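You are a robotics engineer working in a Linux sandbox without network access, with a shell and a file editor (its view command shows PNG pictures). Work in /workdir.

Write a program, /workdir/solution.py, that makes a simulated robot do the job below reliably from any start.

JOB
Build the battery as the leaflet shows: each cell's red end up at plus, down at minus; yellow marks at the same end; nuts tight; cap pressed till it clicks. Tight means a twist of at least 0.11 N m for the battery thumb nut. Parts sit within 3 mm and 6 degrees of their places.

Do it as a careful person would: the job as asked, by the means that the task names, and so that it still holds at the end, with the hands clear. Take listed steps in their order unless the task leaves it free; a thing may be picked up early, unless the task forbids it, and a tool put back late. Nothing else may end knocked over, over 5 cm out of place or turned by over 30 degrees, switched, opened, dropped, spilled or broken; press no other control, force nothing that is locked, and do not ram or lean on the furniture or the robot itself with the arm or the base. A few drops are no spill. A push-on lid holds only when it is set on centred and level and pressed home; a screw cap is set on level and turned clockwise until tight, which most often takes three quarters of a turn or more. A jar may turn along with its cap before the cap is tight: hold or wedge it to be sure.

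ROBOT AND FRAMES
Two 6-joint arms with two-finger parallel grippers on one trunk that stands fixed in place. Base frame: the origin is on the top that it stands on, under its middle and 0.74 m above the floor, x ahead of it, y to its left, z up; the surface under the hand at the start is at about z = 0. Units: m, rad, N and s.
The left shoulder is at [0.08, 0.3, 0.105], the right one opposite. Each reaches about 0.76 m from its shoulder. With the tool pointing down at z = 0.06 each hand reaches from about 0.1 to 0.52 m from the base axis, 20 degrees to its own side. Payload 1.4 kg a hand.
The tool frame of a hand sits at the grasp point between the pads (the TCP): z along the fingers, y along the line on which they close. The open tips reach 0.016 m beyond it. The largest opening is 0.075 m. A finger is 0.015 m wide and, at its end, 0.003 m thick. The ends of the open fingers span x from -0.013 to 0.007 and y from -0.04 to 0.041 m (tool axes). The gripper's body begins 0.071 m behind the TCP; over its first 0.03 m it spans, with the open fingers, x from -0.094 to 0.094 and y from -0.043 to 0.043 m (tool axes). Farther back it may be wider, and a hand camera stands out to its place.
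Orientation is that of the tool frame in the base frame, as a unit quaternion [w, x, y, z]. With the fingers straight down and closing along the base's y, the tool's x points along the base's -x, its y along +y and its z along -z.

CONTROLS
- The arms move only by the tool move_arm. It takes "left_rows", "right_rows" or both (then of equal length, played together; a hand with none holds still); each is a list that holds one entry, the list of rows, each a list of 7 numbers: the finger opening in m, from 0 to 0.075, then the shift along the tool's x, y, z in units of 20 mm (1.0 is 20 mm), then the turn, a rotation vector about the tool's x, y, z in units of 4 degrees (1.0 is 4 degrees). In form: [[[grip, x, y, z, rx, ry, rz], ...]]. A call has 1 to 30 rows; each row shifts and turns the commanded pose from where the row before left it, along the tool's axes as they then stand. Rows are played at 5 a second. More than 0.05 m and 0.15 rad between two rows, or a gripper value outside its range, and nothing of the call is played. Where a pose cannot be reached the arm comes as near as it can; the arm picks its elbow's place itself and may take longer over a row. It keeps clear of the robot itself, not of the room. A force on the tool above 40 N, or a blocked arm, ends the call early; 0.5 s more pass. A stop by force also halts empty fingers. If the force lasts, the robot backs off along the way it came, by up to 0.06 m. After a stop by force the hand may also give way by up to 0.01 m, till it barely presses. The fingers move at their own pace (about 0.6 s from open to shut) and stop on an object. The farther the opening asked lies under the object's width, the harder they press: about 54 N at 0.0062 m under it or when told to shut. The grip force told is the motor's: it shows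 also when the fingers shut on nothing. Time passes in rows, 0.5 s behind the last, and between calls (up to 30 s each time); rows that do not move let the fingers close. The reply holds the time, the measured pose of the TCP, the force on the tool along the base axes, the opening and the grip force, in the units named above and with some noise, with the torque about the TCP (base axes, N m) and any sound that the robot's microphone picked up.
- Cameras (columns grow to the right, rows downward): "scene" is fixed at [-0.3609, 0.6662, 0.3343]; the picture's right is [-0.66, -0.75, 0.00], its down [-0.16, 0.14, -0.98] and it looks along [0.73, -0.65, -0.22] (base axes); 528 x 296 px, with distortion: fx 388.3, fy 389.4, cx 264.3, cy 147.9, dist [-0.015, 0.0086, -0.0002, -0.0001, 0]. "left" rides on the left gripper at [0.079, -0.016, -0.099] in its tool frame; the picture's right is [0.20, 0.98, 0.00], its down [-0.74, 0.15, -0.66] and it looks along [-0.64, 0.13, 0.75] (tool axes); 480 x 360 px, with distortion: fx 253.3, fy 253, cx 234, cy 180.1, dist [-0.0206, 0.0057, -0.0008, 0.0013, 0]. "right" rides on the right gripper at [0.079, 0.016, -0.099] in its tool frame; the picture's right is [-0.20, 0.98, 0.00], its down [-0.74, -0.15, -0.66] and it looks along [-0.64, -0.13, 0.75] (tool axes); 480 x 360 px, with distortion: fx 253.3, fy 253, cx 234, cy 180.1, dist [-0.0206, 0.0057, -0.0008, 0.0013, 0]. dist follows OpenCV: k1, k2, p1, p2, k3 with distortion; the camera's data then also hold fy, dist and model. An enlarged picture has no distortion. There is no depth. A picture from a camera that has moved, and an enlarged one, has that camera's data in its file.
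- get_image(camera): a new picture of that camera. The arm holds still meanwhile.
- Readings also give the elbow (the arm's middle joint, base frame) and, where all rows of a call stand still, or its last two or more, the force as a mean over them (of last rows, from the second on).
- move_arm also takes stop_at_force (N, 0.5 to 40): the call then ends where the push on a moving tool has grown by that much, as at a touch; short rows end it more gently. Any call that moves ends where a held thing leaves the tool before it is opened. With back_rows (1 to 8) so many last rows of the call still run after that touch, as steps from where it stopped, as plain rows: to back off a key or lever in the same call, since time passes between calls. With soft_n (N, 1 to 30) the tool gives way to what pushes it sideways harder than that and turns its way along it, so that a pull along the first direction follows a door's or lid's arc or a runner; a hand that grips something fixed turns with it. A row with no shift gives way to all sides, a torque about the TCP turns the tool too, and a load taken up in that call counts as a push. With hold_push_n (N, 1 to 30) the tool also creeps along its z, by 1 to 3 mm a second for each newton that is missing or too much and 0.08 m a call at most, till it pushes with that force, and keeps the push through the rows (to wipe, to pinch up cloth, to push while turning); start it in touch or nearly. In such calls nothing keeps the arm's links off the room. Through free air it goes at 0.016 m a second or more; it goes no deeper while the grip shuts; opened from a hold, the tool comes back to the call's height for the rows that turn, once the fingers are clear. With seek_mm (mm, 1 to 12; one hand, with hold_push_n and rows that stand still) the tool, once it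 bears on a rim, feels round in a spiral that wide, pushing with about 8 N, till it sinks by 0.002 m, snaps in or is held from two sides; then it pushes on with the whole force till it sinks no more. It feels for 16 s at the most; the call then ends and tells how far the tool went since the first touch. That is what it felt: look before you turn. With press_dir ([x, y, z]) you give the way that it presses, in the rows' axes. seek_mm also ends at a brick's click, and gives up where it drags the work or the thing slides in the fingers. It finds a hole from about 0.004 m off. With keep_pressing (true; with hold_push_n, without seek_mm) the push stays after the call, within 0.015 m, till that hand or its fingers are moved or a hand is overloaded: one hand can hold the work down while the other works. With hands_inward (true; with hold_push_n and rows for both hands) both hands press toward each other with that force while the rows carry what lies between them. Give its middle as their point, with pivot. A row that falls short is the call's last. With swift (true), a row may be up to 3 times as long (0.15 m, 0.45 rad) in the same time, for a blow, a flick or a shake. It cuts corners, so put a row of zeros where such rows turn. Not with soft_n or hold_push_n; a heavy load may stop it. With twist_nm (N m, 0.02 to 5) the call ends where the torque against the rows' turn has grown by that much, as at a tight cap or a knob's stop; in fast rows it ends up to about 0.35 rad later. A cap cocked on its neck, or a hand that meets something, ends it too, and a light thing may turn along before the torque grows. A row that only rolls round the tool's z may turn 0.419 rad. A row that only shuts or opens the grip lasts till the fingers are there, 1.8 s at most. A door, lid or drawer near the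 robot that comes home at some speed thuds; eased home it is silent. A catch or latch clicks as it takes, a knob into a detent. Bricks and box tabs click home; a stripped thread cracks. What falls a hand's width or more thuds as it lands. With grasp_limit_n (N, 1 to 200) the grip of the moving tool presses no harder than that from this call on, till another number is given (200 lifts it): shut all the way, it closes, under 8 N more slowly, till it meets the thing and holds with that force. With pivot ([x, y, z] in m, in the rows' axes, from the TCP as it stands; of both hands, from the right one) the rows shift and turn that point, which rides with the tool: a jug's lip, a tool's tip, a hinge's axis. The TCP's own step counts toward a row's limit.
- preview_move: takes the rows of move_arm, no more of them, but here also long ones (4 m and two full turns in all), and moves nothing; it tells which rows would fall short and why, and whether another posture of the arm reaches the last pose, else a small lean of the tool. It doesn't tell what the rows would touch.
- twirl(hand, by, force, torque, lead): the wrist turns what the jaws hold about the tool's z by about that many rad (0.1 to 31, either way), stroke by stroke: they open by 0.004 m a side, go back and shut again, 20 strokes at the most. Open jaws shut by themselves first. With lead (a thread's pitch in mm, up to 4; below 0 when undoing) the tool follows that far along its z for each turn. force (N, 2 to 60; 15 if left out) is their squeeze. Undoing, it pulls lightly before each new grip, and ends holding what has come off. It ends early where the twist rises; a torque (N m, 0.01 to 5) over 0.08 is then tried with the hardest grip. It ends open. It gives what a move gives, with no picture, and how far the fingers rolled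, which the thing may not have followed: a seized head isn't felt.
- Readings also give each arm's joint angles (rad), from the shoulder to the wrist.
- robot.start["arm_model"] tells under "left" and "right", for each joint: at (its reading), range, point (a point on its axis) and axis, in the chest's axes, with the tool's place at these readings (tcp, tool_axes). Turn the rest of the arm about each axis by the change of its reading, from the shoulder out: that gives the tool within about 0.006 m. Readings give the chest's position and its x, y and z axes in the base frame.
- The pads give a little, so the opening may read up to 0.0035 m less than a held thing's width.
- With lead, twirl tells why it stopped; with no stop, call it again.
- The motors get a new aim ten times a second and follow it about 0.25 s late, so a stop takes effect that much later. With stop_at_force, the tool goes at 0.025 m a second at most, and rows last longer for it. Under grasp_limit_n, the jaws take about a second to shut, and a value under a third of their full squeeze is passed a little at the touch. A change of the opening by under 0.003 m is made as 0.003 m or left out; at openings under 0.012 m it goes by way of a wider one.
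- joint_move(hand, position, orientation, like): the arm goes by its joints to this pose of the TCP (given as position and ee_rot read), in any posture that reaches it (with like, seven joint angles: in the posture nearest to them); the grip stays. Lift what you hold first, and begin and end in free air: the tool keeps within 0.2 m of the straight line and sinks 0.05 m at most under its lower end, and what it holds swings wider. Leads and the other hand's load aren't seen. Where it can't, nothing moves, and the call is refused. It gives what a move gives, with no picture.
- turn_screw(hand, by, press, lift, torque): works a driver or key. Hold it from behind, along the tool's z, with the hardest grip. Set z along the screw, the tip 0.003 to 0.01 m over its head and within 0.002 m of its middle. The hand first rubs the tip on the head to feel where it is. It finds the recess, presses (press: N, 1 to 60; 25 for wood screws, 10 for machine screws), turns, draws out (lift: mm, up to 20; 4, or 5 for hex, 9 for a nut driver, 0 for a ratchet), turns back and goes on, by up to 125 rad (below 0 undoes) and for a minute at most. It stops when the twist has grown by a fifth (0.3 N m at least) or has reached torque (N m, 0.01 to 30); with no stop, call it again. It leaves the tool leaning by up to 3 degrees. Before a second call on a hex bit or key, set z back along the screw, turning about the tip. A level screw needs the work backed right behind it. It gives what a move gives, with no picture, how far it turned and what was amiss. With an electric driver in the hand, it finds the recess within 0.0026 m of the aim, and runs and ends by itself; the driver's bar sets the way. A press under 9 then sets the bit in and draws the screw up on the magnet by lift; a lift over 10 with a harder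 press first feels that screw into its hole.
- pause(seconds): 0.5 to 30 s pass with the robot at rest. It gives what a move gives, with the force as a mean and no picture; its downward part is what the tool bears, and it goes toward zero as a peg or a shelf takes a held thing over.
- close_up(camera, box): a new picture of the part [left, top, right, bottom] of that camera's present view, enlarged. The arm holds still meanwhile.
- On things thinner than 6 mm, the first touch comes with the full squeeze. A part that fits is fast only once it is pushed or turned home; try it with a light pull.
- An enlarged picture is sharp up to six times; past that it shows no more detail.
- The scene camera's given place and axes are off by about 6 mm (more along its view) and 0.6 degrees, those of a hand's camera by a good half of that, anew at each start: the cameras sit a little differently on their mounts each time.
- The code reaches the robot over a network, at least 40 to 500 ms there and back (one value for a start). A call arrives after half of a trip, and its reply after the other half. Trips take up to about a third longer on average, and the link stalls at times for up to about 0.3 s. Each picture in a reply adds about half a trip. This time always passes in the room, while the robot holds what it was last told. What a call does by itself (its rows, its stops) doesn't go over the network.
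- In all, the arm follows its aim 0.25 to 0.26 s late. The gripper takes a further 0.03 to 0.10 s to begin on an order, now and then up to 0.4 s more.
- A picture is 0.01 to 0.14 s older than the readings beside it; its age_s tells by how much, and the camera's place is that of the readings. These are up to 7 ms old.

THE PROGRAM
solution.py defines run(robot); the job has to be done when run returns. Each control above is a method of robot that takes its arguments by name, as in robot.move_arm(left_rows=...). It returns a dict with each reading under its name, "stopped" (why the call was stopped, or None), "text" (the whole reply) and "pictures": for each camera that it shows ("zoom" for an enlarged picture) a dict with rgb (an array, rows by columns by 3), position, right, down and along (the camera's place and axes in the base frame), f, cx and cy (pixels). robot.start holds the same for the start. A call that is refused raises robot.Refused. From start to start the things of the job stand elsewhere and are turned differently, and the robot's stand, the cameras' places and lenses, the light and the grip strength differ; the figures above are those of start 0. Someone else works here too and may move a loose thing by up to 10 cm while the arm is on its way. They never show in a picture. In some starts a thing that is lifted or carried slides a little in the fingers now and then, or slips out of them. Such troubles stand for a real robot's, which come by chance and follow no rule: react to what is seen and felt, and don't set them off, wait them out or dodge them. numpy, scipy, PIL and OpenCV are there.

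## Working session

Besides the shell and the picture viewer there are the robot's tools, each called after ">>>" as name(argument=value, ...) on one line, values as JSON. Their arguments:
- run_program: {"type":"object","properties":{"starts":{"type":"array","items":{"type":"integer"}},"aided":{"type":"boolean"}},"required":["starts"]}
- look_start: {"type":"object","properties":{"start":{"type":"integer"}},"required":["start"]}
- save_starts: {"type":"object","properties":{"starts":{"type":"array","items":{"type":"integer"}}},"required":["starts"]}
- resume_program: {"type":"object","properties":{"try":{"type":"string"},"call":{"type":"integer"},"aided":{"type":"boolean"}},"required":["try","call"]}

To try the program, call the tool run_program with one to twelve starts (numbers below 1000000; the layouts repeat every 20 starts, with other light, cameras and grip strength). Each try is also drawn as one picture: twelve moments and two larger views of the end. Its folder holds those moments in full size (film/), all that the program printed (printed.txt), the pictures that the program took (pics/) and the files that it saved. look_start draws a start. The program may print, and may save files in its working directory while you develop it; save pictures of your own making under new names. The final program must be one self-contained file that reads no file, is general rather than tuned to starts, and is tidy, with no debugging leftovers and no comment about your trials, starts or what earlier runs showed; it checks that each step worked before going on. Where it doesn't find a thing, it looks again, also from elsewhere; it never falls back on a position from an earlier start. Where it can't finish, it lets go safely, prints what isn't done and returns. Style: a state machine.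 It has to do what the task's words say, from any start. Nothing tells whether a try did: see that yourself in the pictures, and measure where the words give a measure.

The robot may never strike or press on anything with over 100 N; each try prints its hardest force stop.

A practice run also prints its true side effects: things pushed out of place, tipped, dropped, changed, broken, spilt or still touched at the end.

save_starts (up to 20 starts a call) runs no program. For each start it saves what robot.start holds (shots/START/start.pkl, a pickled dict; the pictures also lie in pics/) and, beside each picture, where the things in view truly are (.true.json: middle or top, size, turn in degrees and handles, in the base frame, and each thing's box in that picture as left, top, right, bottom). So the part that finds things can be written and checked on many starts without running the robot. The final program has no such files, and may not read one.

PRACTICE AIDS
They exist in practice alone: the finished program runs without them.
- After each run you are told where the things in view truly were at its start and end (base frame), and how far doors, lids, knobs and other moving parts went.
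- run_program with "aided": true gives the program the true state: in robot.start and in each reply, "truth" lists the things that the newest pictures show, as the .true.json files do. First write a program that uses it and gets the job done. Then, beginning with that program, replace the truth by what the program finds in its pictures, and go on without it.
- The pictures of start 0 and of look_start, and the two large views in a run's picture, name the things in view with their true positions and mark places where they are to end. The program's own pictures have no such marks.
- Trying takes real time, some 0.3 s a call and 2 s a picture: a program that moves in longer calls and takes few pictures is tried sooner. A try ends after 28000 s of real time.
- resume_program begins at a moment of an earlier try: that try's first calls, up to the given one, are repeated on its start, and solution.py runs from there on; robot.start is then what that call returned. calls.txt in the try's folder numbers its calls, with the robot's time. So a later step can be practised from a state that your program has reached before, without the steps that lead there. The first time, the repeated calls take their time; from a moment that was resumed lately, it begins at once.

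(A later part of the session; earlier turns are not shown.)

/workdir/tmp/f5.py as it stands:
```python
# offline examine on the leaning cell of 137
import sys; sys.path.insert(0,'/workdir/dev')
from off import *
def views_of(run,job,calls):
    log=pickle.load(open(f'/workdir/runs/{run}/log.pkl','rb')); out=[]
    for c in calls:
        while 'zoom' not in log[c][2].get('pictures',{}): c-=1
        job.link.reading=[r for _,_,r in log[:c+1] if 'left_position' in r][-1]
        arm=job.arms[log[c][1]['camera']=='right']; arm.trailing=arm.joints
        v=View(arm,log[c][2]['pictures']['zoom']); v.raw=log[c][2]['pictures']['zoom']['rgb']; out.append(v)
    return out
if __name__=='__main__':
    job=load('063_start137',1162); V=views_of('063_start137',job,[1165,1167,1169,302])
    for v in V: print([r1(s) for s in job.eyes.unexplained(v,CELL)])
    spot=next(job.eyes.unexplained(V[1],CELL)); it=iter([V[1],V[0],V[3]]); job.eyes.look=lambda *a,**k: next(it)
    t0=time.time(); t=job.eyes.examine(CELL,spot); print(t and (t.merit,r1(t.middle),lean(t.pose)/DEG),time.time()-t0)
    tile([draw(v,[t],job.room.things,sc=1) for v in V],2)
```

```bash
cd /workdir && cat src/s3_vision.py
```

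```text
# ---------------------------------------------------------------------------------------------
# Pictures: colours, what hides what, and fitting shapes to edges

def colour_features(rgb):
    """Two measures of hue that shade leaves alone, and the brightness."""
    logs = np.log(np.asarray(rgb, np.float32) + 8)
    return np.stack([logs[..., 0] - logs[..., 1], logs[..., 1] - logs[..., 2], logs.mean(-1)], -1)


PALETTE = colour_features(list(COLOURS.values()))
TABLE, BEIGE = COLOUR_INDEX['table'], COLOUR_INDEX['beige']


def likeness(features, colour):
    """How well colour features suit colours of the palette, from 0 to 1."""
    model = PALETTE[colour]
    strength, hue = length(model[..., :2]), unit(model[..., :2] + 1e-4)
    off = features - model
    along = (off[..., :2] * hue).sum(-1) / (0.08 + 0.33 * strength)
    across = (off[..., 0] * hue[..., 1] - off[..., 1] * hue[..., 0]) / (0.07 + 0.09 * strength)
    bright = off[..., 2] / (0.5 + 0.3 * strength)
    return np.exp(-(along ** 2 + across ** 2 + bright ** 2) / 2)


def cast(eye, points, bodies):
    """Follows rays from the eye through points.

    Bodies are (pose, solids) pairs.  Gives for each ray the share of the way to its point at
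    which it first hits, the colour there, and the number of the body and of its solid.
    """
    rays = points - eye
    first = np.full(len(rays), np.inf)
    colour, owner = np.full(len(rays), TABLE), np.full((len(rays), 2), -1)
    for number, (pose, solids) in enumerate(bodies):
        origin, local = apply(inverse(pose), eye), rays @ pose[:3, :3]
        centres = np.array([solid.centre for solid in solids]) - origin
        misses = (centres ** 2).sum(1) - (unit(local) @ centres.T) ** 2
        for index, solid in enumerate(solids):
            near = np.flatnonzero(misses[:, index] < solid.reach ** 2)
            if len(near):
                slopes = local[near] @ solid.normals.T + 1e-12
                shares = (solid.offsets - solid.normals @ origin) / slopes
                enter = np.where(slopes < 0, shares, -np.inf).max(1)
                leave = np.where(slopes > 0, shares, np.inf).min(1)
                hit = (0 < enter) & (enter < leave) & (enter < first[near])
                near = near[hit]
                first[near], colour[near], owner[near] = enter[hit], solid.colour, (number, index)
    return first, colour, owner


class View:
    """A hand camera's picture, with the state of its arm."""

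    def __init__(self, arm, picture):
        self.arm, self.joints, self.slack, self.read_pose = arm, arm.joints, arm.slack, arm.read_pose
        self.hand = hand_hulls(arm.gap)
        self.focal, self.centre = picture['f'], np.array([picture['cx'], picture['cy']])
        self.size = np.array(picture['rgb'].shape[1::-1])
        self.rgb = cv2.GaussianBlur(picture['rgb'].astype(np.float32), (0, 0), 0.7)
        self.features = colour_features(self.rgb)
        self.features -= self.colour_cast()
        self.maps = {}
        self.settle()
        self.free = self.mask([(self.tool, self.hand)])

    def colour_cast(self):
        """The camera's error of colour and brightness, judged by the table's green."""
        sample, tint = self.features[::4, ::4].reshape(-1, 3), self.arm.tint
        for _ in range(3):
            table = sample[likeness(sample - tint, TABLE) > 0.3]
            if len(table) < 0.15 * len(sample):
                return self.arm.tint
            tint = np.median(table, axis=0) - PALETTE[TABLE]
        self.arm.tint = (self.arm.tint + tint) / 2
        return tint

    def settle(self):
        """Takes the camera's pose from the arm's calibration as it now stands."""
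        self.tool = self.arm.error(self.joints, self.slack) @ self.read_pose
        self.pose = self.tool @ self.arm.camera
        self.eye = self.pose[:3, 3]

    def project(self, points):
        """Pixels and depths of points."""
        local = (points - self.eye) @ self.pose[:3, :3]
        depth = np.maximum(local[..., 2], 1e-3)
        return self.focal * local[..., :2] / depth[..., None] + self.centre, depth

    def ray(self, pixel):
        return self.pose[:3, :3] @ np.r_[(pixel - self.centre) / self.focal, 1]

    def within(self, pixels, margin=0):
        return np.all((pixels >= margin) & (pixels <= self.size - 1 - margin), axis=-1)

    def mask(self, bodies):
        """Picture that is 0 where the bodies show and 1 elsewhere."""
        columns, rows = np.meshgrid(*(np.arange(1.5, size, 4) for size in self.size))
        local = np.c_[(np.c_[columns.ravel(), rows.ravel()] - self.centre) / self.focal, np.ones(rows.size)]
        clear = cast(self.eye, apply(self.pose, local), bodies)[2][:, 0] < 0
        clear = cv2.erode(clear.reshape(rows.shape).astype(np.uint8), None)
        return cv2.resize(clear, tuple(self.size), interpolation=cv2.INTER_NEAREST)

    def look_up(self, image, points):
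        """An image's values where points show, and which of the points are in free view."""
        pixels = self.project(points)[0]
        column, row = np.moveaxis(np.clip(pixels + 0.5, 0, self.size - 1).astype(int), -1, 0)
        return image[row, column], self.within(pixels) & (self.free[row, column] > 0)

    def colour_map(self, colour, grown=0):
        """Where a colour shows rather than the table or a tray, with its patches grown by some pixels."""
        if (colour, grown) not in self.maps:
            if grown:
                image = cv2.dilate(self.colour_map(colour), None, iterations=grown)
            else:
                image = likeness(self.features, colour)
                if colour not in (TABLE, BEIGE, COLOUR_INDEX['mirror'], COLOUR_INDEX['rod']):
                    image *= np.minimum(image / (self.colour_map(TABLE) + self.colour_map(BEIGE) + 1e-3), 1)
            self.maps[colour, grown] = image
        return self.maps[colour, grown]

    def shows_table(self):
        return self.colour_map(TABLE) > 0.3

    def shows_tray(self):
        return self.colour_map(BEIGE) > 0.4

    def shows_print(self):
        """Where fine dark detail lies on a pale ground."""
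        bright = np.ascontiguousarray(self.features[..., 2])
        detail = cv2.morphologyEx(bright, cv2.MORPH_BLACKHAT, np.ones((5, 5))) > 0.12
        pale = (length(self.features[..., :2]) < 0.2) & (bright > 4.75)
        detail, pale = (cv2.blur(image.astype(np.float32), (31, 31)) for image in (detail, pale))
        return (detail > 0.04) & (pale > 0.45)

    def blobs(self, colour):
        """Middles and areas of the patches of a colour, in pixels."""
        patches = ((self.colour_map(colour) > 0.25) & (self.free > 0)).astype(np.uint8)
        _, _, stats, middles = cv2.connectedComponentsWithStats(patches)
        return [(middle, area) for middle, area in zip(middles[1:], stats[1:, 4]) if area >= 8]

    def bodies(self, things):
        return [(thing.pose, thing.kind.solids) for thing in things] + [(self.tool, self.hand)]

    def colour_score(self, kind, poses, leeway=0.3 * MM):
        """How well the colours in the picture suit a thing at each of several poses."""
        grown = min(int(leeway * self.focal / self.project(poses[0, :3, 3])[1] + 0.5), 10)
        total, weights = np.zeros(len(poses)), np.zeros(len(poses))
        for colour, points, normals, weight in kind.patches:
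            places = apply(poses, points)
            facing = np.maximum((normals @ np.swapaxes(poses[:, :3, :3], 1, 2) * unit(self.eye - places)).sum(2), 0)
            values, seen = self.look_up(self.colour_map(colour, grown), places)
            weight = weight * (facing.mean(1) + 1e-9) ** -0.7
            total += weight * (facing * np.where(seen, np.minimum(2.5 * values, 1), 0.35)).mean(1)
            weights += weight * facing.mean(1)
        return total / weights

    def edges(self, things, others):
        """Where the things' edges should show: points, ways across them, colours inside and outside."""
        rows = []
        for number, thing in enumerate(things):
            eye = apply(inverse(thing.pose), self.eye)
            for index, solid in enumerate(thing.kind.solids):
                if solid.edges:
                    points, across = solid.contour(eye)
                    rows.append(np.c_[apply(thing.pose, points), across @ thing.pose[:3, :3].T,
                                      np.tile((number, index, 0.35 * MM + 0.6 * solid.fillet), (len(points), 1))])
        rows = np.vstack(rows)
        rows = rows[self.within(self.project(rows[:, :3])[0], 4)]
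        points, across, owner, offset = rows[:, :3], rows[:, 3:6], rows[:, 6:8], rows[:, 8:]
        share, colour, hit = cast(self.eye, np.r_[points - offset * across, points + offset * across],
                                  self.bodies(things + others))
        count = len(points)
        inner, outer = colour[:count], colour[count:]
        overhung = (hit[count:, 0] != owner[:, 0]) & (share[count:] < 0.98)
        keep = np.all(hit[:count] == owner, axis=1) & (inner != outer) & ~overhung
        return points[keep], across[keep], inner[keep], outer[keep]

    def find_edges(self, pixels, normals, inner, outer, windows):
        """Distance along each normal to the edge that suits best, and how good that edge is."""
        reach = int(windows.max()) + 4
        stations = np.arange(-reach, reach + 1)
        grid = (pixels[:, None] + normals[:, None] * stations[:, None]).astype(np.float32)
        rgb, features = (cv2.remap(image, grid, None, cv2.INTER_LINEAR, borderMode=cv2.BORDER_REPLICATE)
                         for image in (self.rgb, self.features))
        slope = length(rgb[:, 2:] - rgb[:, :-2])
        before, here, after = slope[:, 1:-3], slope[:, 2:-2], slope[:, 3:-1]
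        inside, outside = features[:, 1:-5], features[:, 5:-1]
        contrast = np.minimum(length((inside - outside) * (1, 1, 0.7)) / 0.35, 1)
        own, other = (likeness(inside, colour[:, None]) ** 0.3 for colour in (inner, outer))
        beyond_own, beyond_other = (likeness(outside, colour[:, None]) ** 0.3 for colour in (inner, outer))
        quality = contrast * np.clip(0.5 + own - other + beyond_other - beyond_own, 0.05, 1) * np.minimum(0.2 + own, 1)
        quality *= (here >= before) & (here > after) & (here > 4)
        offsets = stations[3:-3] + (before - after) / (2 * np.minimum(before - 2 * here + after, -1e-3))
        best = np.argmax(quality * np.exp(-(stations[3:-3] / windows[:, None]) ** 2), axis=1)
        picked = np.arange(len(best)), best
        return np.clip(offsets[picked], -reach, reach), quality[picked]


class Fit:
    """Moves a rigid group of things till its edges lie on those in the pictures.

    The group may shift along and turn about the axes of the pivot, by about the given spreads.
    """

    def __init__(self, things, views, others, pivot, spreads, windows=(4, 2.5, 1.5, 1, 0.6)):
        self.things, self.pivot = things, pivot
        self.moved = [Thing(thing.kind, thing.pose) for thing in things]
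        self.step = np.zeros(7)
        self.support = self.count = 0
        self.spreads, self.covariance = spreads, np.diag(spreads ** 2)
        prior = np.diag(np.r_[spreads, 0.1 * MM] ** -2.0)
        for window in windows:
            rows = np.vstack([self.measure(view, others, window * MM) for view in views])
            self.count = len(rows)
            if self.count < 8:
                self.support = 0
                return
            jacobian, (gaps, quality, noise, width) = rows[:, :7], rows[:, 7:].T
            delta = np.zeros(7)
            for scale in (0.6 * width, 0.3 * width, 0.2 * width):
                residual = gaps - jacobian @ delta
                weights = quality / (1 + (residual / np.maximum(scale, noise)) ** 2) / noise ** 2
                information = (jacobian.T * weights) @ jacobian * min(1, 60 / self.count)
                pull = (jacobian.T * weights) @ gaps * min(1, 60 / self.count)
                delta = np.linalg.solve(information + prior, pull - prior @ self.step)
            self.step += delta
            self.support = np.mean((np.abs(gaps - jacobian @ delta) < 3 * noise) & (quality > 0.25))
            for moved, thing in zip(self.moved, things):
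                moved.pose = self.motion @ thing.pose
            self.covariance = np.linalg.inv(information + prior)[:6, :6]

    @property
    def motion(self):
        return nudged(self.pivot, self.step) @ inverse(self.pivot)

    @property
    def pose(self):
        return self.moved[0].pose

    @property
    def credit(self):
        """The support, less something for a step that is far larger than the spreads allow."""
        return self.support - min(0.02 * np.maximum((self.step[:6] / self.spreads) ** 2 - 2, 0).sum(), 0.3)

    def measure(self, view, others, window):
        """One row for each edge point: its Jacobian, gap, quality, noise and window, all in metres."""
        points, across, inner, outer = view.edges(self.moved, others)
        if not len(points):
            return np.zeros((0, 11))
        pixels, depth = view.project(points)
        sight = unit(points - view.eye)
        along = view.project(points + 1e-4 * np.cross(sight, across))[0] - pixels
        normals = unit(np.c_[along[:, 1], -along[:, 0]])
        gain = ((view.project(points + 1e-4 * across)[0] - pixels) * normals).sum(1) / 1e-4
        normals *= np.sign(gain)[:, None]
        out = unit(across - sight * (across * sight).sum(1)[:, None])
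        pixel = np.abs((across * out).sum(1) / gain)
        windows = np.clip(window / pixel, 2, 40)
        offsets, quality = view.find_edges(pixels, normals, inner, outer, windows)
        out = out @ self.pivot[:3, :3]
        lever = apply(inverse(self.pivot), points) - self.step[:3]
        return np.c_[out, np.cross(lever, out), np.ones(len(out)), offsets * pixel - self.step[6], quality,
                     np.hypot(0.4 * pixel, 0.12 * MM), windows * pixel]

    def accept(self):
        for thing, moved in zip(self.things, self.moved):
            thing.pose = moved.pose


def on_level(eye, ray, level=0.0):
    return eye + ray * (level - eye[2]) / ray[2]


def guesses(view, kind, landing):
    """Likely poses of things of a kind, from the patches of their telling colours."""
    for colour, anchor, area in kind.anchors:
        for middle, pixels in view.blobs(colour):
            ray = view.ray(middle)
            if ray[2] > -0.25:
                continue
            for rest in kind.rests:
                round_about = kind.symmetry == 0 and abs(rest[2, 2]) > 0.9
                poses = spin(np.arange(0, 360, 360 if round_about else 10) * DEG) @ rest
                anchors = apply(poses, anchor)
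                place = landing(view.eye - anchors[0, 2] * EZ, ray) + anchors[0, 2] * EZ
                if not 0.15 < pixels * (view.project(place)[1] / view.focal) ** 2 / area < 3.5:
                    continue
                poses[:, :3, 3] += place - anchors
                shift = math.sqrt(area) / 6 + 1 * MM
                scores = view.colour_score(kind, poses, min(shift, 2 * MM))
                if scores.max() > 0.35:
                    spreads = np.array([shift, shift, 0, 0, 0, 5 * DEG])
                    yield climb([view], kind, poses[np.argsort(-scores)[:4]], spreads)


def tumbled(views, kind, spot, others):
    """Likely poses of a thing near a spot that may be turned in any way, from the colours in several pictures."""
    colour, anchor, _ = kind.anchors[0]
    points = spot + RANDOM.uniform(-1, 1, (20000, 3)) * (kind.radius + 0.01)
    points = points[(points[:, 2] > 0) & np.all([other.distance(points) > 2 * MM for other in others], axis=0)]
    shown = sum(np.multiply(*view.look_up(view.colour_map(colour), points)) ** 0.3 for view in views)
    places = np.tile(points[np.argsort(-shown)[:100]], (20, 1))
    poses = frame(places, Rotation.random(len(places), RANDOM).as_rotvec()) @ frame(-anchor)
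    scores = sum(view.colour_score(kind, poses, 2 * MM) for view in views)
    return [climb(views, kind, poses[[k]], spread(3, 10), 5) for k in np.argsort(-scores)[:6]]


def climb(views, kind, poses, spreads, rounds=3):
    """Improves poses by trying others round them; gives the best score and its pose."""
    for number, scale in enumerate(np.geomspace(1, 0.3, rounds)):
        steps = np.random.default_rng(number).normal(size=(40, 6)) * (np.arange(40) > 0)[:, None] * spreads * scale
        pivots = frame(apply(poses, kind.middle))[:, None]
        poses = (pivots @ frame(steps[:, :3], steps[:, 3:]) @ inverse(pivots) @ poses[:, None]).reshape(-1, 4, 4)
        scores = np.mean([view.colour_score(kind, poses, scale ** 2 * 1.5 * MM) for view in views], axis=0)
        poses = poses[np.argsort(-scores)[:2]]
    return scores.max(), poses[0]


def fit_freely(views, thing, others):
    """Fits a thing to pictures from several sides, with no regard to what it rests on; gives the merit."""
    Fit([thing], views, others, frame(thing.middle), spread(6, 12), (6, 4, 3, 2, 1.5, 1)).accept()
    merits = []
    for view in views:
        fit = Fit([thing], [view], others, frame(thing.middle), spread(1, 1), (1.5, 1, 0.6))
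        merits.append(fit.support * view.colour_score(thing.kind, fit.pose[None])[0])
    return np.mean(merits)


def detect(view, kind, others, landing, doubt):
    """Things of a kind in a picture, the surest first."""
    found = []
    for score, pose in sorted(guesses(view, kind, landing), key=lambda guess: -guess[0]):
        if score < 0.5:
            break
        thing = Thing(kind, pose)
        spreads = spread((6, 6, 0.5), (0.7, 0.7, 8)) + doubt * np.array([0, 0, 0.15, 0.7, 0.7, 0])
        fit = Fit([thing], [view], others, frame(thing.middle), spreads)
        fit.accept()
        colours = view.colour_score(kind, thing.pose[None])[0]
        if fit.support > 0.55 and colours > 0.55 and fit.count > 25:
            found.append((fit.support * colours * (1 if lean(pose) < 0.5 else 0.9), thing))
    things = []
    for merit, thing in sorted(found, key=lambda pair: -pair[0]):
        thing.merit = merit
        if not any(thing.overlaps(other) for other in things):
            things.append(thing)
    return things
```

```bash
cd /workdir && cat src/s6_plan.py src/s7_hands.py
```

```text
# ---------------------------------------------------------------------------------------------
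# Planning how to hold a thing, and where to set it down for a new hold

STEEPEST = 62 * DEG
BACK_OFF = 0.03
LIFT = 0.028
REGRASP_COST = 10
EASY_REACH = 0.385
USUAL_GAP, GRAZING = 1.2 * MM, -1.5 * MM
OFF_CENTRE = frame(np.outer((0, 3, -3), EX) * MM)


class Grips:
    """The ways to hold a kind of thing: tool poses in its frame, with their widths and costs.

    Each spot gives a point on the thing, the axis that the fingers close along, the side that the
    hand comes from, the width held and a cost.  Holds across an edge serve to right a fallen thing.
    """

    def __init__(self, kind, *spots):
        rows = []
        for point, closing, side, width, cost in spots:
            hand = hand_spheres((width + 3) * MM) + (0, 0, 0.8 * MM, 0)
            span = 15 if side[:2].any() else 90
            for angle in np.arange(-span, span + 1, 15) * DEG:
                z = -spin(angle, closing)[:3, :3] @ unit(side)
                for y in (closing, -closing):
                    for bite, extra in ((4.5 * MM, 0), (2 * MM, 1.5))[:1 if side[:2].any() else 2]:
                        pose = frame_of_axes(np.cross(y, z), y, z, np.array(point) * MM - (TIP_Z - bite) * z)
                        if np.all(Thing(kind, frame()).distance(apply(pose, hand[:, :3])) > hand[:, 3]):
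                            rows.append((pose, width * MM, cost + extra))
        self.poses, self.widths, self.costs = (np.array(column) for column in zip(*rows))
        self.spins = spin(np.arange(0, 360, 360 / (kind.symmetry or 24)) * DEG)


GRIPS = {kind: Grips(kind, *spots) for kind, spots in {
    CRADLE: [(28 * EZ, EY, EZ, 58, 0)],
    CELL: [(63.5 * EZ, EY, EZ, 21, 0), (6.5 * EZ, EY, -EZ, 21, 0)],
    HOLDER: [(9 * EZ, EY, EZ, 58, 0)],
    COVER: [(8 * EZ, EY, EZ, 58, 0)],
    BAR: [(9.5 * EZ, EY, EZ, 11, 0), (9.5 * EZ, EX, EZ, 26, 1),
          ((0, 5.3, 10.7), EX, EY + EZ, 26, 3), ((0, 5.3, -0.7), EX, EY - EZ, 38, 3)],
    BLOCK: [(19 * EZ, EX, EZ, 8, 0), (19 * EZ, EY, EZ, 16, 1), (8 * EZ, EX, EZ, 16, 0.5), (8 * EZ, EY, EZ, 42, 1),
            ((5.5, 0, 11), EY, EX + EZ, 42, 3)],
    NUT: [(9 * EZ, EY, EZ, 17.4, 0), (12 * EZ, EY, EZ, 17.4, 3)],
    CAP: [(9 * EZ, EX, EZ, 14, 0), (9 * EZ, EY, EZ, 22, 0.5),
          ((4.5, 0, 11.5), EY, EX + EZ, 22, 3), ((0, 7, 11.5), EX, EY + EZ, 14, 3)]}.items()}


def backed_off(tool, distance=BACK_OFF):
    return tool @ frame(-distance * EZ)


def leaning(cell, side, count):
    """The motions by which a standing cell leans farther and farther to a side, on the edge of its foot."""
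    edge = cell.middle * (1, 1, 0) + TRAY_FLOOR * EZ + CELL.high[0] * side
    return frame(edge) @ spin(np.linspace(0, 52 * DEG, count), np.cross(EZ, side)) @ frame(-edge)


class Place:
    """Where a hand takes a thing or lets go of it.

    The thing gets there by the offsets, the last one first.  The hand may lean by up to the
    given angle there, and opens by one of the margins on each side.
    """

    def __init__(self, pose, cost=0.0, offsets=(LIFT * EZ,), steepest=STEEPEST, margins=(6 * MM, 3.5 * MM)):
        self.pose, self.cost, self.offsets, self.steepest, self.margins = pose, cost, offsets, steepest, margins


class Stance:
    """An arm's tool pose and opening at a place."""

    def __init__(self, place, arm, tool, width, margin):
        self.place, self.arm, self.tool, self.width = place, arm, tool, width
        self.opening = min(width + 2 * margin, FULL_GAP)


class Planner:
    """Searches the graph of places and holds for the way that takes a thing to its goal."""

    def __init__(self, room, eyes):
        self.room, self.eyes, self.arms = room, eyes, room.arms
        self.recent = []

    def relays(self, thing, target, count, rests=None):
        """Free places, well within the table, where the thing could be set down."""
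        near, wide = (cv2.blur(self.eyes.green, (size, size)) for size in (11, 35))
        reach = np.array([length(FLOOR_GRID - arm.foot) for arm in self.arms])
        good = (near > 0.3) & (wide > 0) & (reach.min(0) > 0.17) & (reach.min(0) < 0.42) & (FLOOR_GRID[..., 0] > 0.1)
        spots, odds = FLOOR_GRID[good], np.where(reach.max(0) < 0.45, 4.0, 1.0)[good]
        places = []
        rests = rests or thing.kind.rests[:None if thing.kind is CELL else 1]
        for number, rest in enumerate(rests if len(spots) else []):
            chosen = spots[RANDOM.choice(len(spots), 4 * count, p=odds / odds.sum())]
            poses = frame(chosen) @ spin(RANDOM.uniform(0, 2 * math.pi, len(chosen))) @ rest
            gaps = self.room.clearance(apply(poses, thing.kind.hull), 0.0, [thing], floor=False)
            costs = REGRASP_COST + (number > 0) + 150 * np.maximum(0.03 - gaps, 0) + 5 * length(chosen - target)
            places += [Place(poses[k], costs[k]) for k in np.flatnonzero(gaps > 0.015)[:count]]
        return places

    def rate(self, arm, thing, place, tools, width, least):
        """The best of some tool poses at a place, and what its nearness to limits and things costs."""
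        ways = [tools, backed_off(tools, BACK_OFF if place.steepest == STEEPEST else 0.01)]
        ways += [shifted(tools, offset) for offset in place.offsets]
        joints, room, _ = arm.solve(np.concatenate(ways))
        poses, centres, radii = arm.spheres(joints)
        links = self.room.clearance(centres[:, 1:], radii[1:], [thing])
        body = self.room.robot_clearance(arm, poses, centres, radii, parked=True)
        room, links, body = (values.reshape(len(ways), -1).min(0) for values in (room, links, body))
        best = np.inf, None
        for number, margin in enumerate(place.margins):
            closing = np.vstack([hand_spheres(width + share * margin) for share in (0.4, 1.2)])
            hand = np.r_[hand_spheres(min(width + 2 * margin, FULL_GAP)), closing[closing[:, 2] > 7 * MM]]
            points = apply(poses, hand[:, :3])
            slack = 0.03 * np.maximum(length(hand[:, :3] - TIP_Z * EZ) - 0.02, 0)
            gaps = self.room.clearance(points, hand[:, 3] + slack, [thing]).reshape(len(ways), -1).min(0)
            costs = number + 0.7 * np.maximum(3 - gaps / MM, 0) + 0.15 * np.maximum(12 - room / DEG, 0)
            costs += 0.3 * length((joints[:len(tools)] - arm.home) * JOINT_WEIGHTS)
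            costs += 0.5 * np.maximum(10 - body / MM, 0)
            costs[(gaps < least) | (room < JOINT_MARGIN) | (links < 5 * MM) | (body < -0.03)] = np.inf
            if costs.min() < best[0]:
                best = costs.min(), Stance(place, arm, tools[costs.argmin()], width, margin)
        return best

    def search(self, thing, places, holder, regrasp=False, least=USUAL_GAP):
        """Stances along the cheapest way from the first place, or from the hand that holds it, to the last.

        A new hold keeps the hand at the least distance from other things.  Where that is less than
        is usual, the first hold may be off centre.
        """
        grips = GRIPS[thing.kind]
        holds = [(arm, k) for arm in self.arms for k in range(len(grips.poses))]
        poses, widths, prices = grips.poses, grips.widths, grips.costs
        if holder:
            holds.append((holder, len(poses)))
            poses, widths = np.r_[poses, [inverse(holder.hold)]], np.r_[widths, holder.width]
            prices = np.r_[prices, 0]
        nodes = {hold: len(places) + k for k, hold in enumerate(holds)}
        costs = np.full((len(places) + len(holds),) * 2, np.inf)
        turned = (grips.spins[:, None] @ poses).reshape(-1, 4, 4)
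        candidates = {}
        for number, place in enumerate(places):
            rise = place.pose[2, :3] @ turned[:, :3, :3]
            slant = np.abs(rise[:, 1])
            level = slant < max(0.14, slant.min() + 0.01, 0.6 * abs(math.sin(2 * lean(place.pose))))
            level |= (slant < 0.4) & (np.arange(len(turned)) % len(poses) == len(grips.poses))
            usable = np.flatnonzero(level & (-rise[:, 2] > math.cos(place.steepest)))
            if not len(usable):
                continue
            tools, grip = place.pose @ turned[usable], usable % len(poses)
            price = prices[grip] + 2 * (1 + rise[usable, 2]) + 3 * slant[usable] + place.cost / 2 + 0.5
            for arm in self.arms:
                near = arm.nominal_joints(inverse(arm.error(arm.home)) @ tools)[1] > -JOINT_MARGIN
                for k in np.unique(grip[near]):
                    if (arm, k) in nodes:
                        edge, own = (number, nodes[arm, k]), near & (grip == k)
                        costs[edge] = costs[edge[::-1]] = price[own].min()
                        shifts = OFF_CENTRE[:3 if least < USUAL_GAP and not (number or holder) else 1]
                        candidates[edge] = (arm, thing, place, (tools[own, None] @ shifts).reshape(-1, 4, 4),
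                                            widths[k], least if k < len(grips.poses) else GRAZING)
        if regrasp:
            costs[-1, len(places) - 1] = costs[len(places) - 1, -1] = np.inf
        start, stances = len(costs) - 1 if holder else 0, {}
        for _ in range(600):
            distances, previous = dijkstra(costs, indices=len(places) - 1, return_predecessors=True)
            if np.isinf(distances[start]):
                break
            path = [start]
            while path[-1] != len(places) - 1:
                path.append(previous[path[-1]])
            edges = [(min(pair), max(pair)) for pair in zip(path, path[1:])]
            if all(edge in stances for edge in edges):
                return [stances[edge] for edge in edges]
            for edge in set(edges) - set(stances):
                extra, stances[edge] = self.rate(*candidates[edge])
                costs[edge] = costs[edge[::-1]] = costs[edge] + extra
        return None

    def plan(self, thing, goal, regrasp=False):
        """Stances that take a thing to its goal, from where it lies or from the hand that holds it."""
        holder = next((arm for arm in self.arms if arm.held is thing), None)
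        first = [] if holder else [Place(thing.pose)]
        way = self.search(thing, first + [goal], holder, regrasp)
        if not way and self.recent:
            way = self.search(thing, first + self.recent + [goal], holder, regrasp)
        for count, least in ((30, USUAL_GAP), (100, USUAL_GAP), (60, 0.3 * MM), (60, GRAZING)):
            way = way or self.search(thing, first + self.relays(thing, goal.pose[:3, 3], count) + [goal],
                                     holder, regrasp, least)
        if not way:
            raise Setback(f'no way was found to bring the {thing.kind.name} to its place')
        self.recent = [stance.place for stance in way[1::2][:None if holder else -1]]
        return way

    def way_to_right(self, thing):
        """Stances that turn a fallen part by most of a quarter turn; let go, it drops on to its next face."""
        up = thing.pose[:3, 2]
        axis = unit(np.cross(up, EZ)) if up[2] > -0.7 else thing.pose[:3, 0]
        for least, count in ((USUAL_GAP, 0), (0.3 * MM, 0), (USUAL_GAP, 15), (GRAZING, 0), (GRAZING, 15)):
            between = self.relays(thing, thing.middle, count, [thing.kind.resting(thing.pose)])
            for angle in (75 * DEG, 60 * DEG):
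                tipped = thing.kind.resting(spin(angle, axis) @ thing.pose)
                for place in sorted(self.relays(thing, thing.middle, 12, [tipped]), key=lambda place: place.cost)[:8]:
                    way = self.search(thing, [Place(thing.pose), *between, place], None, least=least)
                    if way:
                        return way
        raise Setback(f'no way was found to right the {thing.kind.name}')

    def handier_place(self, cradle):
        """A free place close by from which one arm reaches both rods with ease, if it does not already."""
        moves = RANDOM.uniform(-1, 1, (400, 3)) * (np.arange(400) > 0)[:, None]
        poses = frame(moves * (0.035, 0.035, 0)) @ cradle.pose @ spin(moves[:, 2] * 15 * DEG)
        rods = apply(poses, np.outer((ROD_X, -ROD_X), EX) * MM)
        excess = np.min([length(rods - arm.foot).max(1) for arm in self.arms], axis=0) - EASY_REACH
        gaps = self.room.clearance(apply(poses, CRADLE.hull), 0.0, [cradle], floor=False)
        costs = np.maximum(excess + 0.015, 0) + 3 * np.maximum(0.025 - gaps, 0) + 0.002 * length(moves)
        return Place(poses[costs.argmin()]) if excess[0] > 0 and costs.argmin() else None

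    def stance_to_turn(self, thing):
        """The best stance with the fingers straight down on a round thing."""
        grips = GRIPS[thing.kind]
        straight = np.argmin(grips.costs + grips.poses[:, 2, 2])
        tools, width = thing.pose @ grips.spins @ grips.poses[straight], grips.widths[straight]
        place = Place(thing.pose, 0, (0.02 * EZ,), 0, (3 * MM,))
        _, stance = min((self.rate(arm, thing, place, tools, width, -1 * MM) for arm in self.arms),
                        key=lambda rated: rated[0])
        if not stance:
            raise Setback(f'the {thing.kind.name} is out of reach')
        return stance

    def stance_to_rock(self, cell):
        """A stance from which a cell can be leaned along the rim of its tray, and the side to lean it to."""
        grips, skip = GRIPS[CELL], [cell, *self.room.of_kind(CELL_TRAY)]
        tools = (cell.pose @ grips.spins[:, None] @ grips.poses[grips.costs == 0]).reshape(-1, 4, 4)
        tools = tools[(tools[:, 2, 2] < -math.cos(35 * DEG)) & (tools[:, 2, 3] > cell.middle[2])]
        options = [(np.inf, None, None)]
        for side in np.outer((1, -1), self.room.rim_beside(cell)):
            leans = leaning(cell, side, 5)
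            if self.room.clearance(apply(leans @ cell.pose, CELL.hull), 0.0, skip, floor=False).min() < 0:
                continue
            for arm in self.arms:
                joints, room, _ = arm.solve(leans[:, None] @ tools)
                free = room > JOINT_MARGIN
                if free.any():
                    free[free] = (self.room.arm_clearance(arm, joints[free], skip)[0] > 0.003).all(1)
                usable = tools[free.reshape(len(leans), -1).all(0)]
                if len(usable):
                    options.append((*self.rate(arm, cell, Place(cell.pose), usable, grips.widths[0], 0.0), side))
        _, stance, side = min(options, key=lambda option: option[0])
        if not stance:
            raise Setback('there is no room to rock the wedged cell')
        return stance, side

    def put_aside(self, arm):
        """A stance at which a hand can set down what it holds: on a face, or else as it hangs."""
        thing = arm.held
        for rests in (thing.kind.rests, [thing.kind.resting(thing.pose)]):
            for place in sorted(self.relays(thing, arm.pose[:3, 3], 30, rests), key=lambda place: place.cost):
                way = self.search(thing, [place], arm)
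                if way:
                    return way[0]
        raise Setback(f'no place was found to set down the {thing.kind.name}')


# ---------------------------------------------------------------------------------------------
# Taking things, setting them down and turning them

class Stroke:
    """A turn of the hand, under a push that keeps the work from turning along.

    It goes by legs of so many rows, each row by the pace, and ends where it meets the twist.
    The fingers take the nut higher than is usual by the rise.
    """

    def __init__(self, angle, pace=0.141, leg=30, push=0, twist=5, rise=0.0):
        self.angle, self.pace, self.leg, self.push, self.twist, self.rise = angle, pace, leg, push, twist, rise


WIND_BACK = Stroke(-4.2)
START = Stroke(4.2, twist=0.18)
RUN = Stroke(4.2, leg=5, push=20, twist=0.15)
BED = Stroke(2.2, 0.05, leg=7, push=30, twist=0.33, rise=-2 * MM)
CREEP = Stroke(1.4, 0.014, leg=12, push=25, twist=0.3, rise=3 * MM)
IDLE_TWIST = 0.1
TURNED_ALONG = 6 * DEG
ROCKING_PUSH = 6
SLACK_GRIP, FULL_GRIP = 3, 200


class Hands:
    def __init__(self, room, eyes):
        self.room, self.eyes = room, eyes

    def go(self, arm, tool):
        (joints,), (room,), _ = arm.solve(tool)
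        if room < 0:
            raise Setback(f'the {arm.side} arm cannot reach far enough')
        self.room.give_way_to(arm)
        self.room.travel(arm, joints)

    def grip(self, arm, thing, width, opening):
        arm.set_grip(0)
        if not width - 4.5 * MM < arm.gap < width + 2 * MM:
            self.let_go(arm, max(opening, arm.gap + 6 * MM))
            raise Setback(f'the fingers missed the {thing.kind.name}')

    def seize(self, thing, stance):
        """Looks at a thing from just above, and grips it."""
        arm, planned = stance.arm, thing.pose
        arm.set_grip(stance.opening)
        self.go(arm, backed_off(stance.tool))
        self.eyes.track(arm, thing)
        tool = thing.kind.alike(thing.pose, planned) @ inverse(planned) @ stance.tool
        if np.any(np.abs(change(stance.tool, tool)) > spread(8, 8)):
            raise Setback(f'the {thing.kind.name} lies otherwise than was thought')
        arm.settle(backed_off(tool, 0.014), 2 * MM, 2)
        arm.glide(backed_off(tool, 0.007))
        arm.steer(tool, 2.5 * MM, tool[:3, 2])
        thing.doubtful = True
        self.grip(arm, thing, stance.width, stance.opening)
        thing.doubtful = False
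        arm.hold = arm.first_hold = inverse(arm.pose) @ thing.pose

    def lift(self, thing, stance):
        """Lifts a gripped thing and measures how it is held; gives False, and lets go, if its tray comes along."""
        arm, start = stance.arm, stance.arm.pose
        if self.room.rim_beside(thing) is not None:
            foot = thing.middle * (1, 1, 0) + 0.012 * EZ
            before = self.eyes.shoot(arm, around(foot, 0.04))
            arm.glide(shifted(start, 0.018 * EZ), 0.007)
            if self.eyes.ground_follows(before, thing, foot):
                arm.sink(arm.pose[2, 3] - start[2, 3], 4)
                self.let_go(arm, stance.opening)
                return False
        arm.held, arm.width = thing, stance.width
        arm.glide(shifted(start, (LIFT + 2 * MM) * EZ), 0.007)
        self.check_hold(arm)
        return True

    def rock(self, arm, cell, side):
        """Leans a gripped cell over on its edge, which raises its foot, and rights it at that height."""
        leans = leaning(cell, side, 13)
        joints = arm.solve(leans @ arm.pose)[0]
        arm.shift_push(joints[0], 0, ROCKING_PUSH)
        arm.move(arm.rows_through(arm.pushing(joints, ROCKING_PUSH)))
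        arm.shift_push(joints[-1], ROCKING_PUSH, 0)
        foot = apply(arm.pose @ arm.hold @ inverse(cell.pose), cell.middle * (1, 1, 0) + TRAY_FLOOR * EZ)
        righting = frame(foot + 3 * MM * EZ) @ frame(turn=-turn_of(leans)) @ frame(-foot)
        arm.move(arm.rows_through([arm.read_pose, *arm.solve(righting @ arm.pose)[2]]))
        cell.pose = arm.pose @ arm.hold

    def feel_hold(self, arm):
        """Makes sure that a thing is still held; if it has slipped out, it is to be searched for."""
        thing = arm.held
        arm.play(arm.still(3))
        if arm.gap < 3 * MM:
            arm.held = None
            self.room.things.remove(thing)
            raise Setback(f'the {thing.kind.name} has slipped out of the fingers')

    def check_hold(self, arm):
        self.feel_hold(arm)
        self.eyes.measure_hold(arm)

    def let_go(self, arm, opening, distance=BACK_OFF):
        """Opens in two stages, so that a round thing comes to rest between the fingers, and backs off."""
        arm.ease()
        if arm.held and opening > arm.gap + 8 * MM:
            arm.set_grip(arm.gap + 4 * MM)
            arm.play(arm.still(3))
        arm.held = None
        arm.set_grip(opening)
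        arm.play(arm.still(3))
        arm.settle(backed_off(arm.pose, distance), 5 * MM, 2)

    def clear(self, arm):
        """Lifts a hand straight out of the work, with what it carries but nothing else."""
        if arm.grip == 0 and not arm.held:
            arm.set_grip(arm.gap + 0.008)
        if arm.held:
            self.feel_hold(arm)
        lowest = self.room.arm_clearance(arm, arm.joints)[1][0]
        if lowest < CLUTTER_TOP:
            arm.rise(CLUTTER_TOP + 0.01 - lowest)

    def set_down(self, stance):
        arm, thing = stance.arm, stance.arm.held
        self.go(arm, shifted(stance.tool, LIFT * EZ))
        self.check_hold(arm)
        place = thing.kind.alike(stance.place.pose, thing.pose)
        tool = place @ inverse(arm.hold)
        arm.settle(shifted(tool, 0.012 * EZ), 2 * MM, 2)
        arm.glide(shifted(tool, 0.005 * EZ))
        arm.sink(arm.pose[2, 3] - tool[2, 3], 4.5, beyond=10 * MM)
        place[:2, 3] += arm.pose[:2, 3] - tool[:2, 3]
        self.let_go(arm, stance.opening)
        thing.pose = place

    def lower(self, arm):
        """Sets what a hand may still hold straight down on the table."""
        if arm.held:
            arm.sink(apply(arm.held.pose, arm.held.kind.hull)[:, 2].min(), 4.5, beyond=4 * MM)
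            self.let_go(arm, FULL_GAP)

    def slide_down(self, arm, joints, push):
        """Pushes with a slack grip, so that the fingers slide down a nut and their tips bear on what is under it."""
        try:
            arm.set_grip(0, grasp_limit_n=SLACK_GRIP)
            arm.shift_push(joints, 0, push)
        finally:
            push_lost = arm.set_grip(0, grasp_limit_n=FULL_GRIP)
        if push_lost:
            arm.shift_push(joints, 0, push)

    def turn(self, arm, axis, stroke, build, most=np.inf):
        """Turns the hand clockwise round an upright axis, as far as it can go in a stroke.

        Gives the angle turned, and whether it met the twist or the build turned along.
        """
        start, stood = arm.pose, build[0].pose
        angle = min(stroke.angle, most)
        angles = np.linspace(0, angle, 1 + math.ceil(abs(angle) / stroke.pace))
        joints, room, _ = arm.solve(turned_about(axis, angles) @ start)
        free = (room > JOINT_MARGIN) & (self.room.arm_clearance(arm, joints, build)[0] > 0.004).all(1)
        count = np.argmin(np.r_[free[1:], False])
        if not count and stroke is not WIND_BACK:
            raise Setback(f'the {arm.side} arm has no room to turn')
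        commands = arm.pushing(joints, stroke.push)
        if stroke is BED:
            self.slide_down(arm, joints[0], stroke.push)
        else:
            arm.shift_push(joints[0], 0, stroke.push)
        done, stopped, resisted = 0, None, False
        while done < count and not resisted:
            first, done = done, min(done + stroke.leg, count)
            stopped = arm.play(arm.rows_through(commands[first:done + 1]), twist_nm=stroke.twist)
            resisted = bool(stopped) or arm.twist > stroke.twist + IDLE_TWIST
            if stroke in (BED, CREEP) or stroke is RUN and resisted:
                seen = self.eyes.follow_build(arm, build, axis, angles[done - first])
                resisted |= not seen or heading(inverse(build[0].pose) @ stood) > TURNED_ALONG
        if not stopped:
            arm.shift_push(joints[done], stroke.push, 0)
        arm.ease()
        if stopped and 'torque grew' not in stopped:
            raise Setback(f'the {arm.side} arm was {stopped}')
        half = angles[done] / 2
        return half - heading(spin(half) @ arm.pose @ inverse(start)), resisted
```

```bash
cd /workdir && cat tmp/f6.py; cat dev/hooks.py
```

```text
import sys; sys.path.insert(0,'/workdir/tmp')
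from f5 import *
job=load('063_start137',1162); V=views_of('063_start137',job,[1167,1165,302]); spot=next(job.eyes.unexplained(V[0],CELL)); others=job.room.besides()
V=V[:int(sys.argv[1])]
L=[g for v in V for g in guesses(v,CELL,job.room.landing)]; T=tumbled(V,CELL,spot,others); best=None
for s,p in L+T:
    t=Thing(CELL,p); a=r1(t.middle,d=0),round(lean(p)/DEG)
    if length(t.middle-spot)>.06: continue
    t.merit=fit_freely(V,t,others); print(round(s,2),a,r1(t.middle,d=0),round(lean(t.pose)/DEG),round(t.merit,2))
    if not best or t.merit>best.merit: best=t
tile([draw(v,[best],others,sc=1) for v in V],len(V))


# ---- dev only
import pickle, time, os, sys, traceback, functools
np.set_printoptions(precision=4,suppress=True,linewidth=200)
LOGF=open('dev.txt','w'); T0=time.time(); REC=[None]
def say(*a): print(*a,file=LOGF,flush=True)
def r1(v,s=MM,d=1): return np.round(np.asarray(v)/s,d).tolist()
class Rec:
    def __init__(s,robot,n0=0): s.r=robot; s.log=[('start',{},robot.start)]; s.start=robot.start; s.Refused=robot.Refused; s.truth=None; s.n=n0; s.views=[]; REC[0]=s
    def __getattr__(s,n):
        if n.startswith('__'): raise AttributeError(n)
        def f(**k):
            s.n+=1
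            try: r=getattr(s.r,n)(**k)
            except s.Refused as e:
                s.log.append((n,k,{'refused':str(e)})); say('  REFUSED',s.n,e); raise
            s.log.append((n,k,r)); s.truth=r.get('truth',s.truth)
            opts={a:b for a,b in k.items() if not a.endswith('_rows') and a not in('camera','box')}
            extra={a:b for a,b in r.items() if b and not a.startswith(('left','right','chest')) and a not in('t','pictures','truth','text')}
            if 'torque grew' in str(extra): extra={}
            if extra or (opts and list(opts) not in (['stop_at_force'],['twist_nm'])): say('   #%d'%s.n,n,opts,str(extra)[:330])
            return r
        return f
    def save(s): pickle.dump(s.log,open('log.pkl','wb'))
KINDS={k.name:k for k in globals().copy().values() if isinstance(k,Kind)}
class Pk(pickle.Pickler):
    def persistent_id(s,o):
        if isinstance(o,Kind): return ('kind',o.name)
        if isinstance(o,Rec): return ('rec',)
        if isinstance(o,Step): return ('step',STEPS.index(o))
        if isinstance(o,View): return ('none',)
        if isinstance(o,type) and globals().get(o.__name__) is o: return ('class',o.__name__)
class Upk(pickle.Unpickler):
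    def persistent_load(s,p): return KINDS[p[1]] if p[0]=='kind' else STEPS[p[1]] if p[0]=='step' else REC[0] if p[0]=='rec' else globals()[p[1]] if p[0]=='class' else None
def dump(o,f):
    with open(f,'wb') as h: Pk(h,protocol=4).dump(o)
def wrap(cls,name,before=None,after=None):
    f=getattr(cls,name)
    @functools.wraps(f)
    def g(*a,**k):
        if before: before(*a,**k)
        r=f(*a,**k)
        if after: after(r,*a,**k)
        return r
    setattr(cls,name,g)
def print(*a,**k):
    import builtins
    if 'file' not in k: say('  !!',*a)
    if 'file' in k or not str(a[0]).startswith('Setback') or LOUD: builtins.print(*a,**k)
    else:
        SB.append(a[0])
        if len(SB)>=STOP[0] and len(set(SB[-STOP[0]:]))==1: builtins.print('ABORT',a[0]); raise Abort
class Abort(BaseException): pass
LOUD=0; SB=[]; STOP=[5]
def _state(name):
    def before(job):
        rec=REC[0]
        say('%s #%d t%.0f r%.0f'%(name,rec.n,job.link.reading['t'],time.time()-T0),job.step.name if 0<len(job.build)<=len(STEPS) and name in('choose_part',) else '')
        if name not in('survey',):
            os.makedirs('ck',exist_ok=True); rd=job.link.reading; job.link.reading=None; gr=job.eyes.green; job.eyes.green=(gr*100).astype(np.int8); tr=job.__dict__.pop('state',None)
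            dump((job,name),'ck/%d.pkl'%rec.n); job.link.reading=rd; job.eyes.green=gr
            if tr: job.state=tr
    wrap(Job,name,before)
FITS=[]
wrap(Fit,'__init__',after=lambda r,f,*a,**k: FITS.append(f) or (len(FITS)>20 and FITS.pop(0)))
def _refit(r,eyes,view,things,pivot,*sp):
    f=FITS[-1]; say('   #%d refit %s %.2f n%d'%(REC[0].n,things[0].kind.name.split()[-1],r,f.count),r1(f.step[:3]),r1(f.step[3:6],DEG),'wide' if len(FITS)>1 and FITS[-2].things is things else '')
    REC[0].views.append((REC[0].n,things[0].kind.name,view.tool.copy(),view.pose.copy(),view.arm.gap,[(t.kind.name,t.pose.copy(),t in things) for t in eyes.room.things]))
wrap(Eyes,'refit',after=_refit)
wrap(Planner,'plan',after=lambda w,p,t,g,**k: say('   plan',t.kind.name,' '.join('%s%.0f(%.0f,%.0f)'%(x.arm.side[0],180-lean(x.tool)/DEG,*x.place.pose[:2,3]*100) for x in w)))
wrap(Eyes,'search',after=lambda r,e,*a,**k: say('   stock',' '.join('%s(%.0f,%.0f,%.0f)%.2f'%(t.kind.name.split()[-1],*t.middle/MM,getattr(t,"merit",0)) for t in e.room.things),'lacking',[k.name for k in e.lacking()]))
RESUME=None
def run(robot):
    for n in [n for n,f in vars(Job).items() if n in STATES]: _state(n)
    rec=Rec(robot,RESUME[1] if RESUME else 0)
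    try:
        if RESUME:
            import io,base64,zlib
            job,name=Upk(io.BytesIO(zlib.decompress(base64.b64decode(RESUME[2])))).load(); job.link.reading=robot.start; job.eyes.wide_views=[]; job.__dict__.setdefault('put_off',[]); job.__dict__.setdefault('bedded',set()); job.eyes.green=job.eyes.green.astype(np.float32)/100
            job.run(getattr(job,RESUME[0] or name))
        else: job=Job(rec); job.run()
    except Abort: pass
    except Exception: say(traceback.format_exc()); print('CRASH')
    finally: __import__('builtins').print(len(SB),'setbacks'); rec.save(); pickle.dump(rec.views,open('views.pkl','wb')); say('end #%d r%.0f'%(rec.n,time.time()-T0))
STATES='examine right prise survey place_cradle calibrate take_stock choose_part take carry insert recover tighten press check finish give_up release start_thread run_down bed_down gauge'.split()
def _sink(r,arm,*a,**k): say('   sink left',r1(r),'F',arm.link.reading[arm.side+'_contact_force'][2])
wrap(Arm,'sink',after=_sink)
def _fr0(arm,*a):
    SP[:]=[arm,arm.pose,[]]
def _fr1(r,arm,*a):
    say('   spiral',r,len(SP[2])-1,SP[2][:-1] if SPV else SP[2][-2]); SP[0]=None
SP=[None]*3; SPV=0
wrap(Arm,'feel_round',_fr0,_fr1)
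wrap(Arm,'move',after=lambda r,arm,*a: SP[0] is arm and SP[2].append(r1(arm.pose[:3,3]-SP[1][:3,3])+[arm.link.reading[arm.side+'_contact_force'][2]]))
wrap(Eyes,'gauge_hold',before=lambda e,arm,d: say('   gauge',r1(d),'F',arm.link.reading[arm.side+'_contact_force'][2]))
def _stroke(r,h,arm,axis,stroke,*a):
    if stroke is not WIND_BACK: say('   ','creep' if stroke is CREEP else 'bed' if stroke is BED else 'run',round(r[0],2),'STOP' if r[1] else '')
wrap(Hands,'turn',after=_stroke)
def _hold(f,eyes,arm):
    say('   #%d hold %s %.2f n%d'%(REC[0].n,arm.held.kind.name.split()[-1],f.support,f.count),r1(f.step[:3]),r1(f.step[3:6],DEG),'' if f.things[0] is arm.held else 'slid')
    view=VIEW[0]; REC[0].views.append((REC[0].n,arm.held.kind.name,view.tool.copy(),view.pose.copy(),arm.gap,[(t.kind.name,t.pose.copy(),t is arm.held) for t in eyes.room.things]))
wrap(Eyes,'measure_hold',after=_hold)
VIEW=[None]
wrap(Eyes,'shoot',after=lambda v,*a,**k: VIEW.__setitem__(0,v))
def _desc(t): return t and '%s %.2f at %s lean %.0f'%(t.kind.name,t.merit,r1(t.middle,d=0),lean(t.pose)/DEG)
wrap(Eyes,'examine',after=lambda t,e,k,spot,*a: say('   #%d examined'%REC[0].n,r1(spot,d=0),_desc(t)))
wrap(Planner,'way_to_right',after=lambda w,p,t: say('   way',t.kind.name,' '.join('%s%.0f/%.0f(%.0f,%.0f)'%(x.arm.side[0],180-lean(x.tool)/DEG,x.width/MM,*x.place.pose[:2,3]*100) for x in w)))
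```

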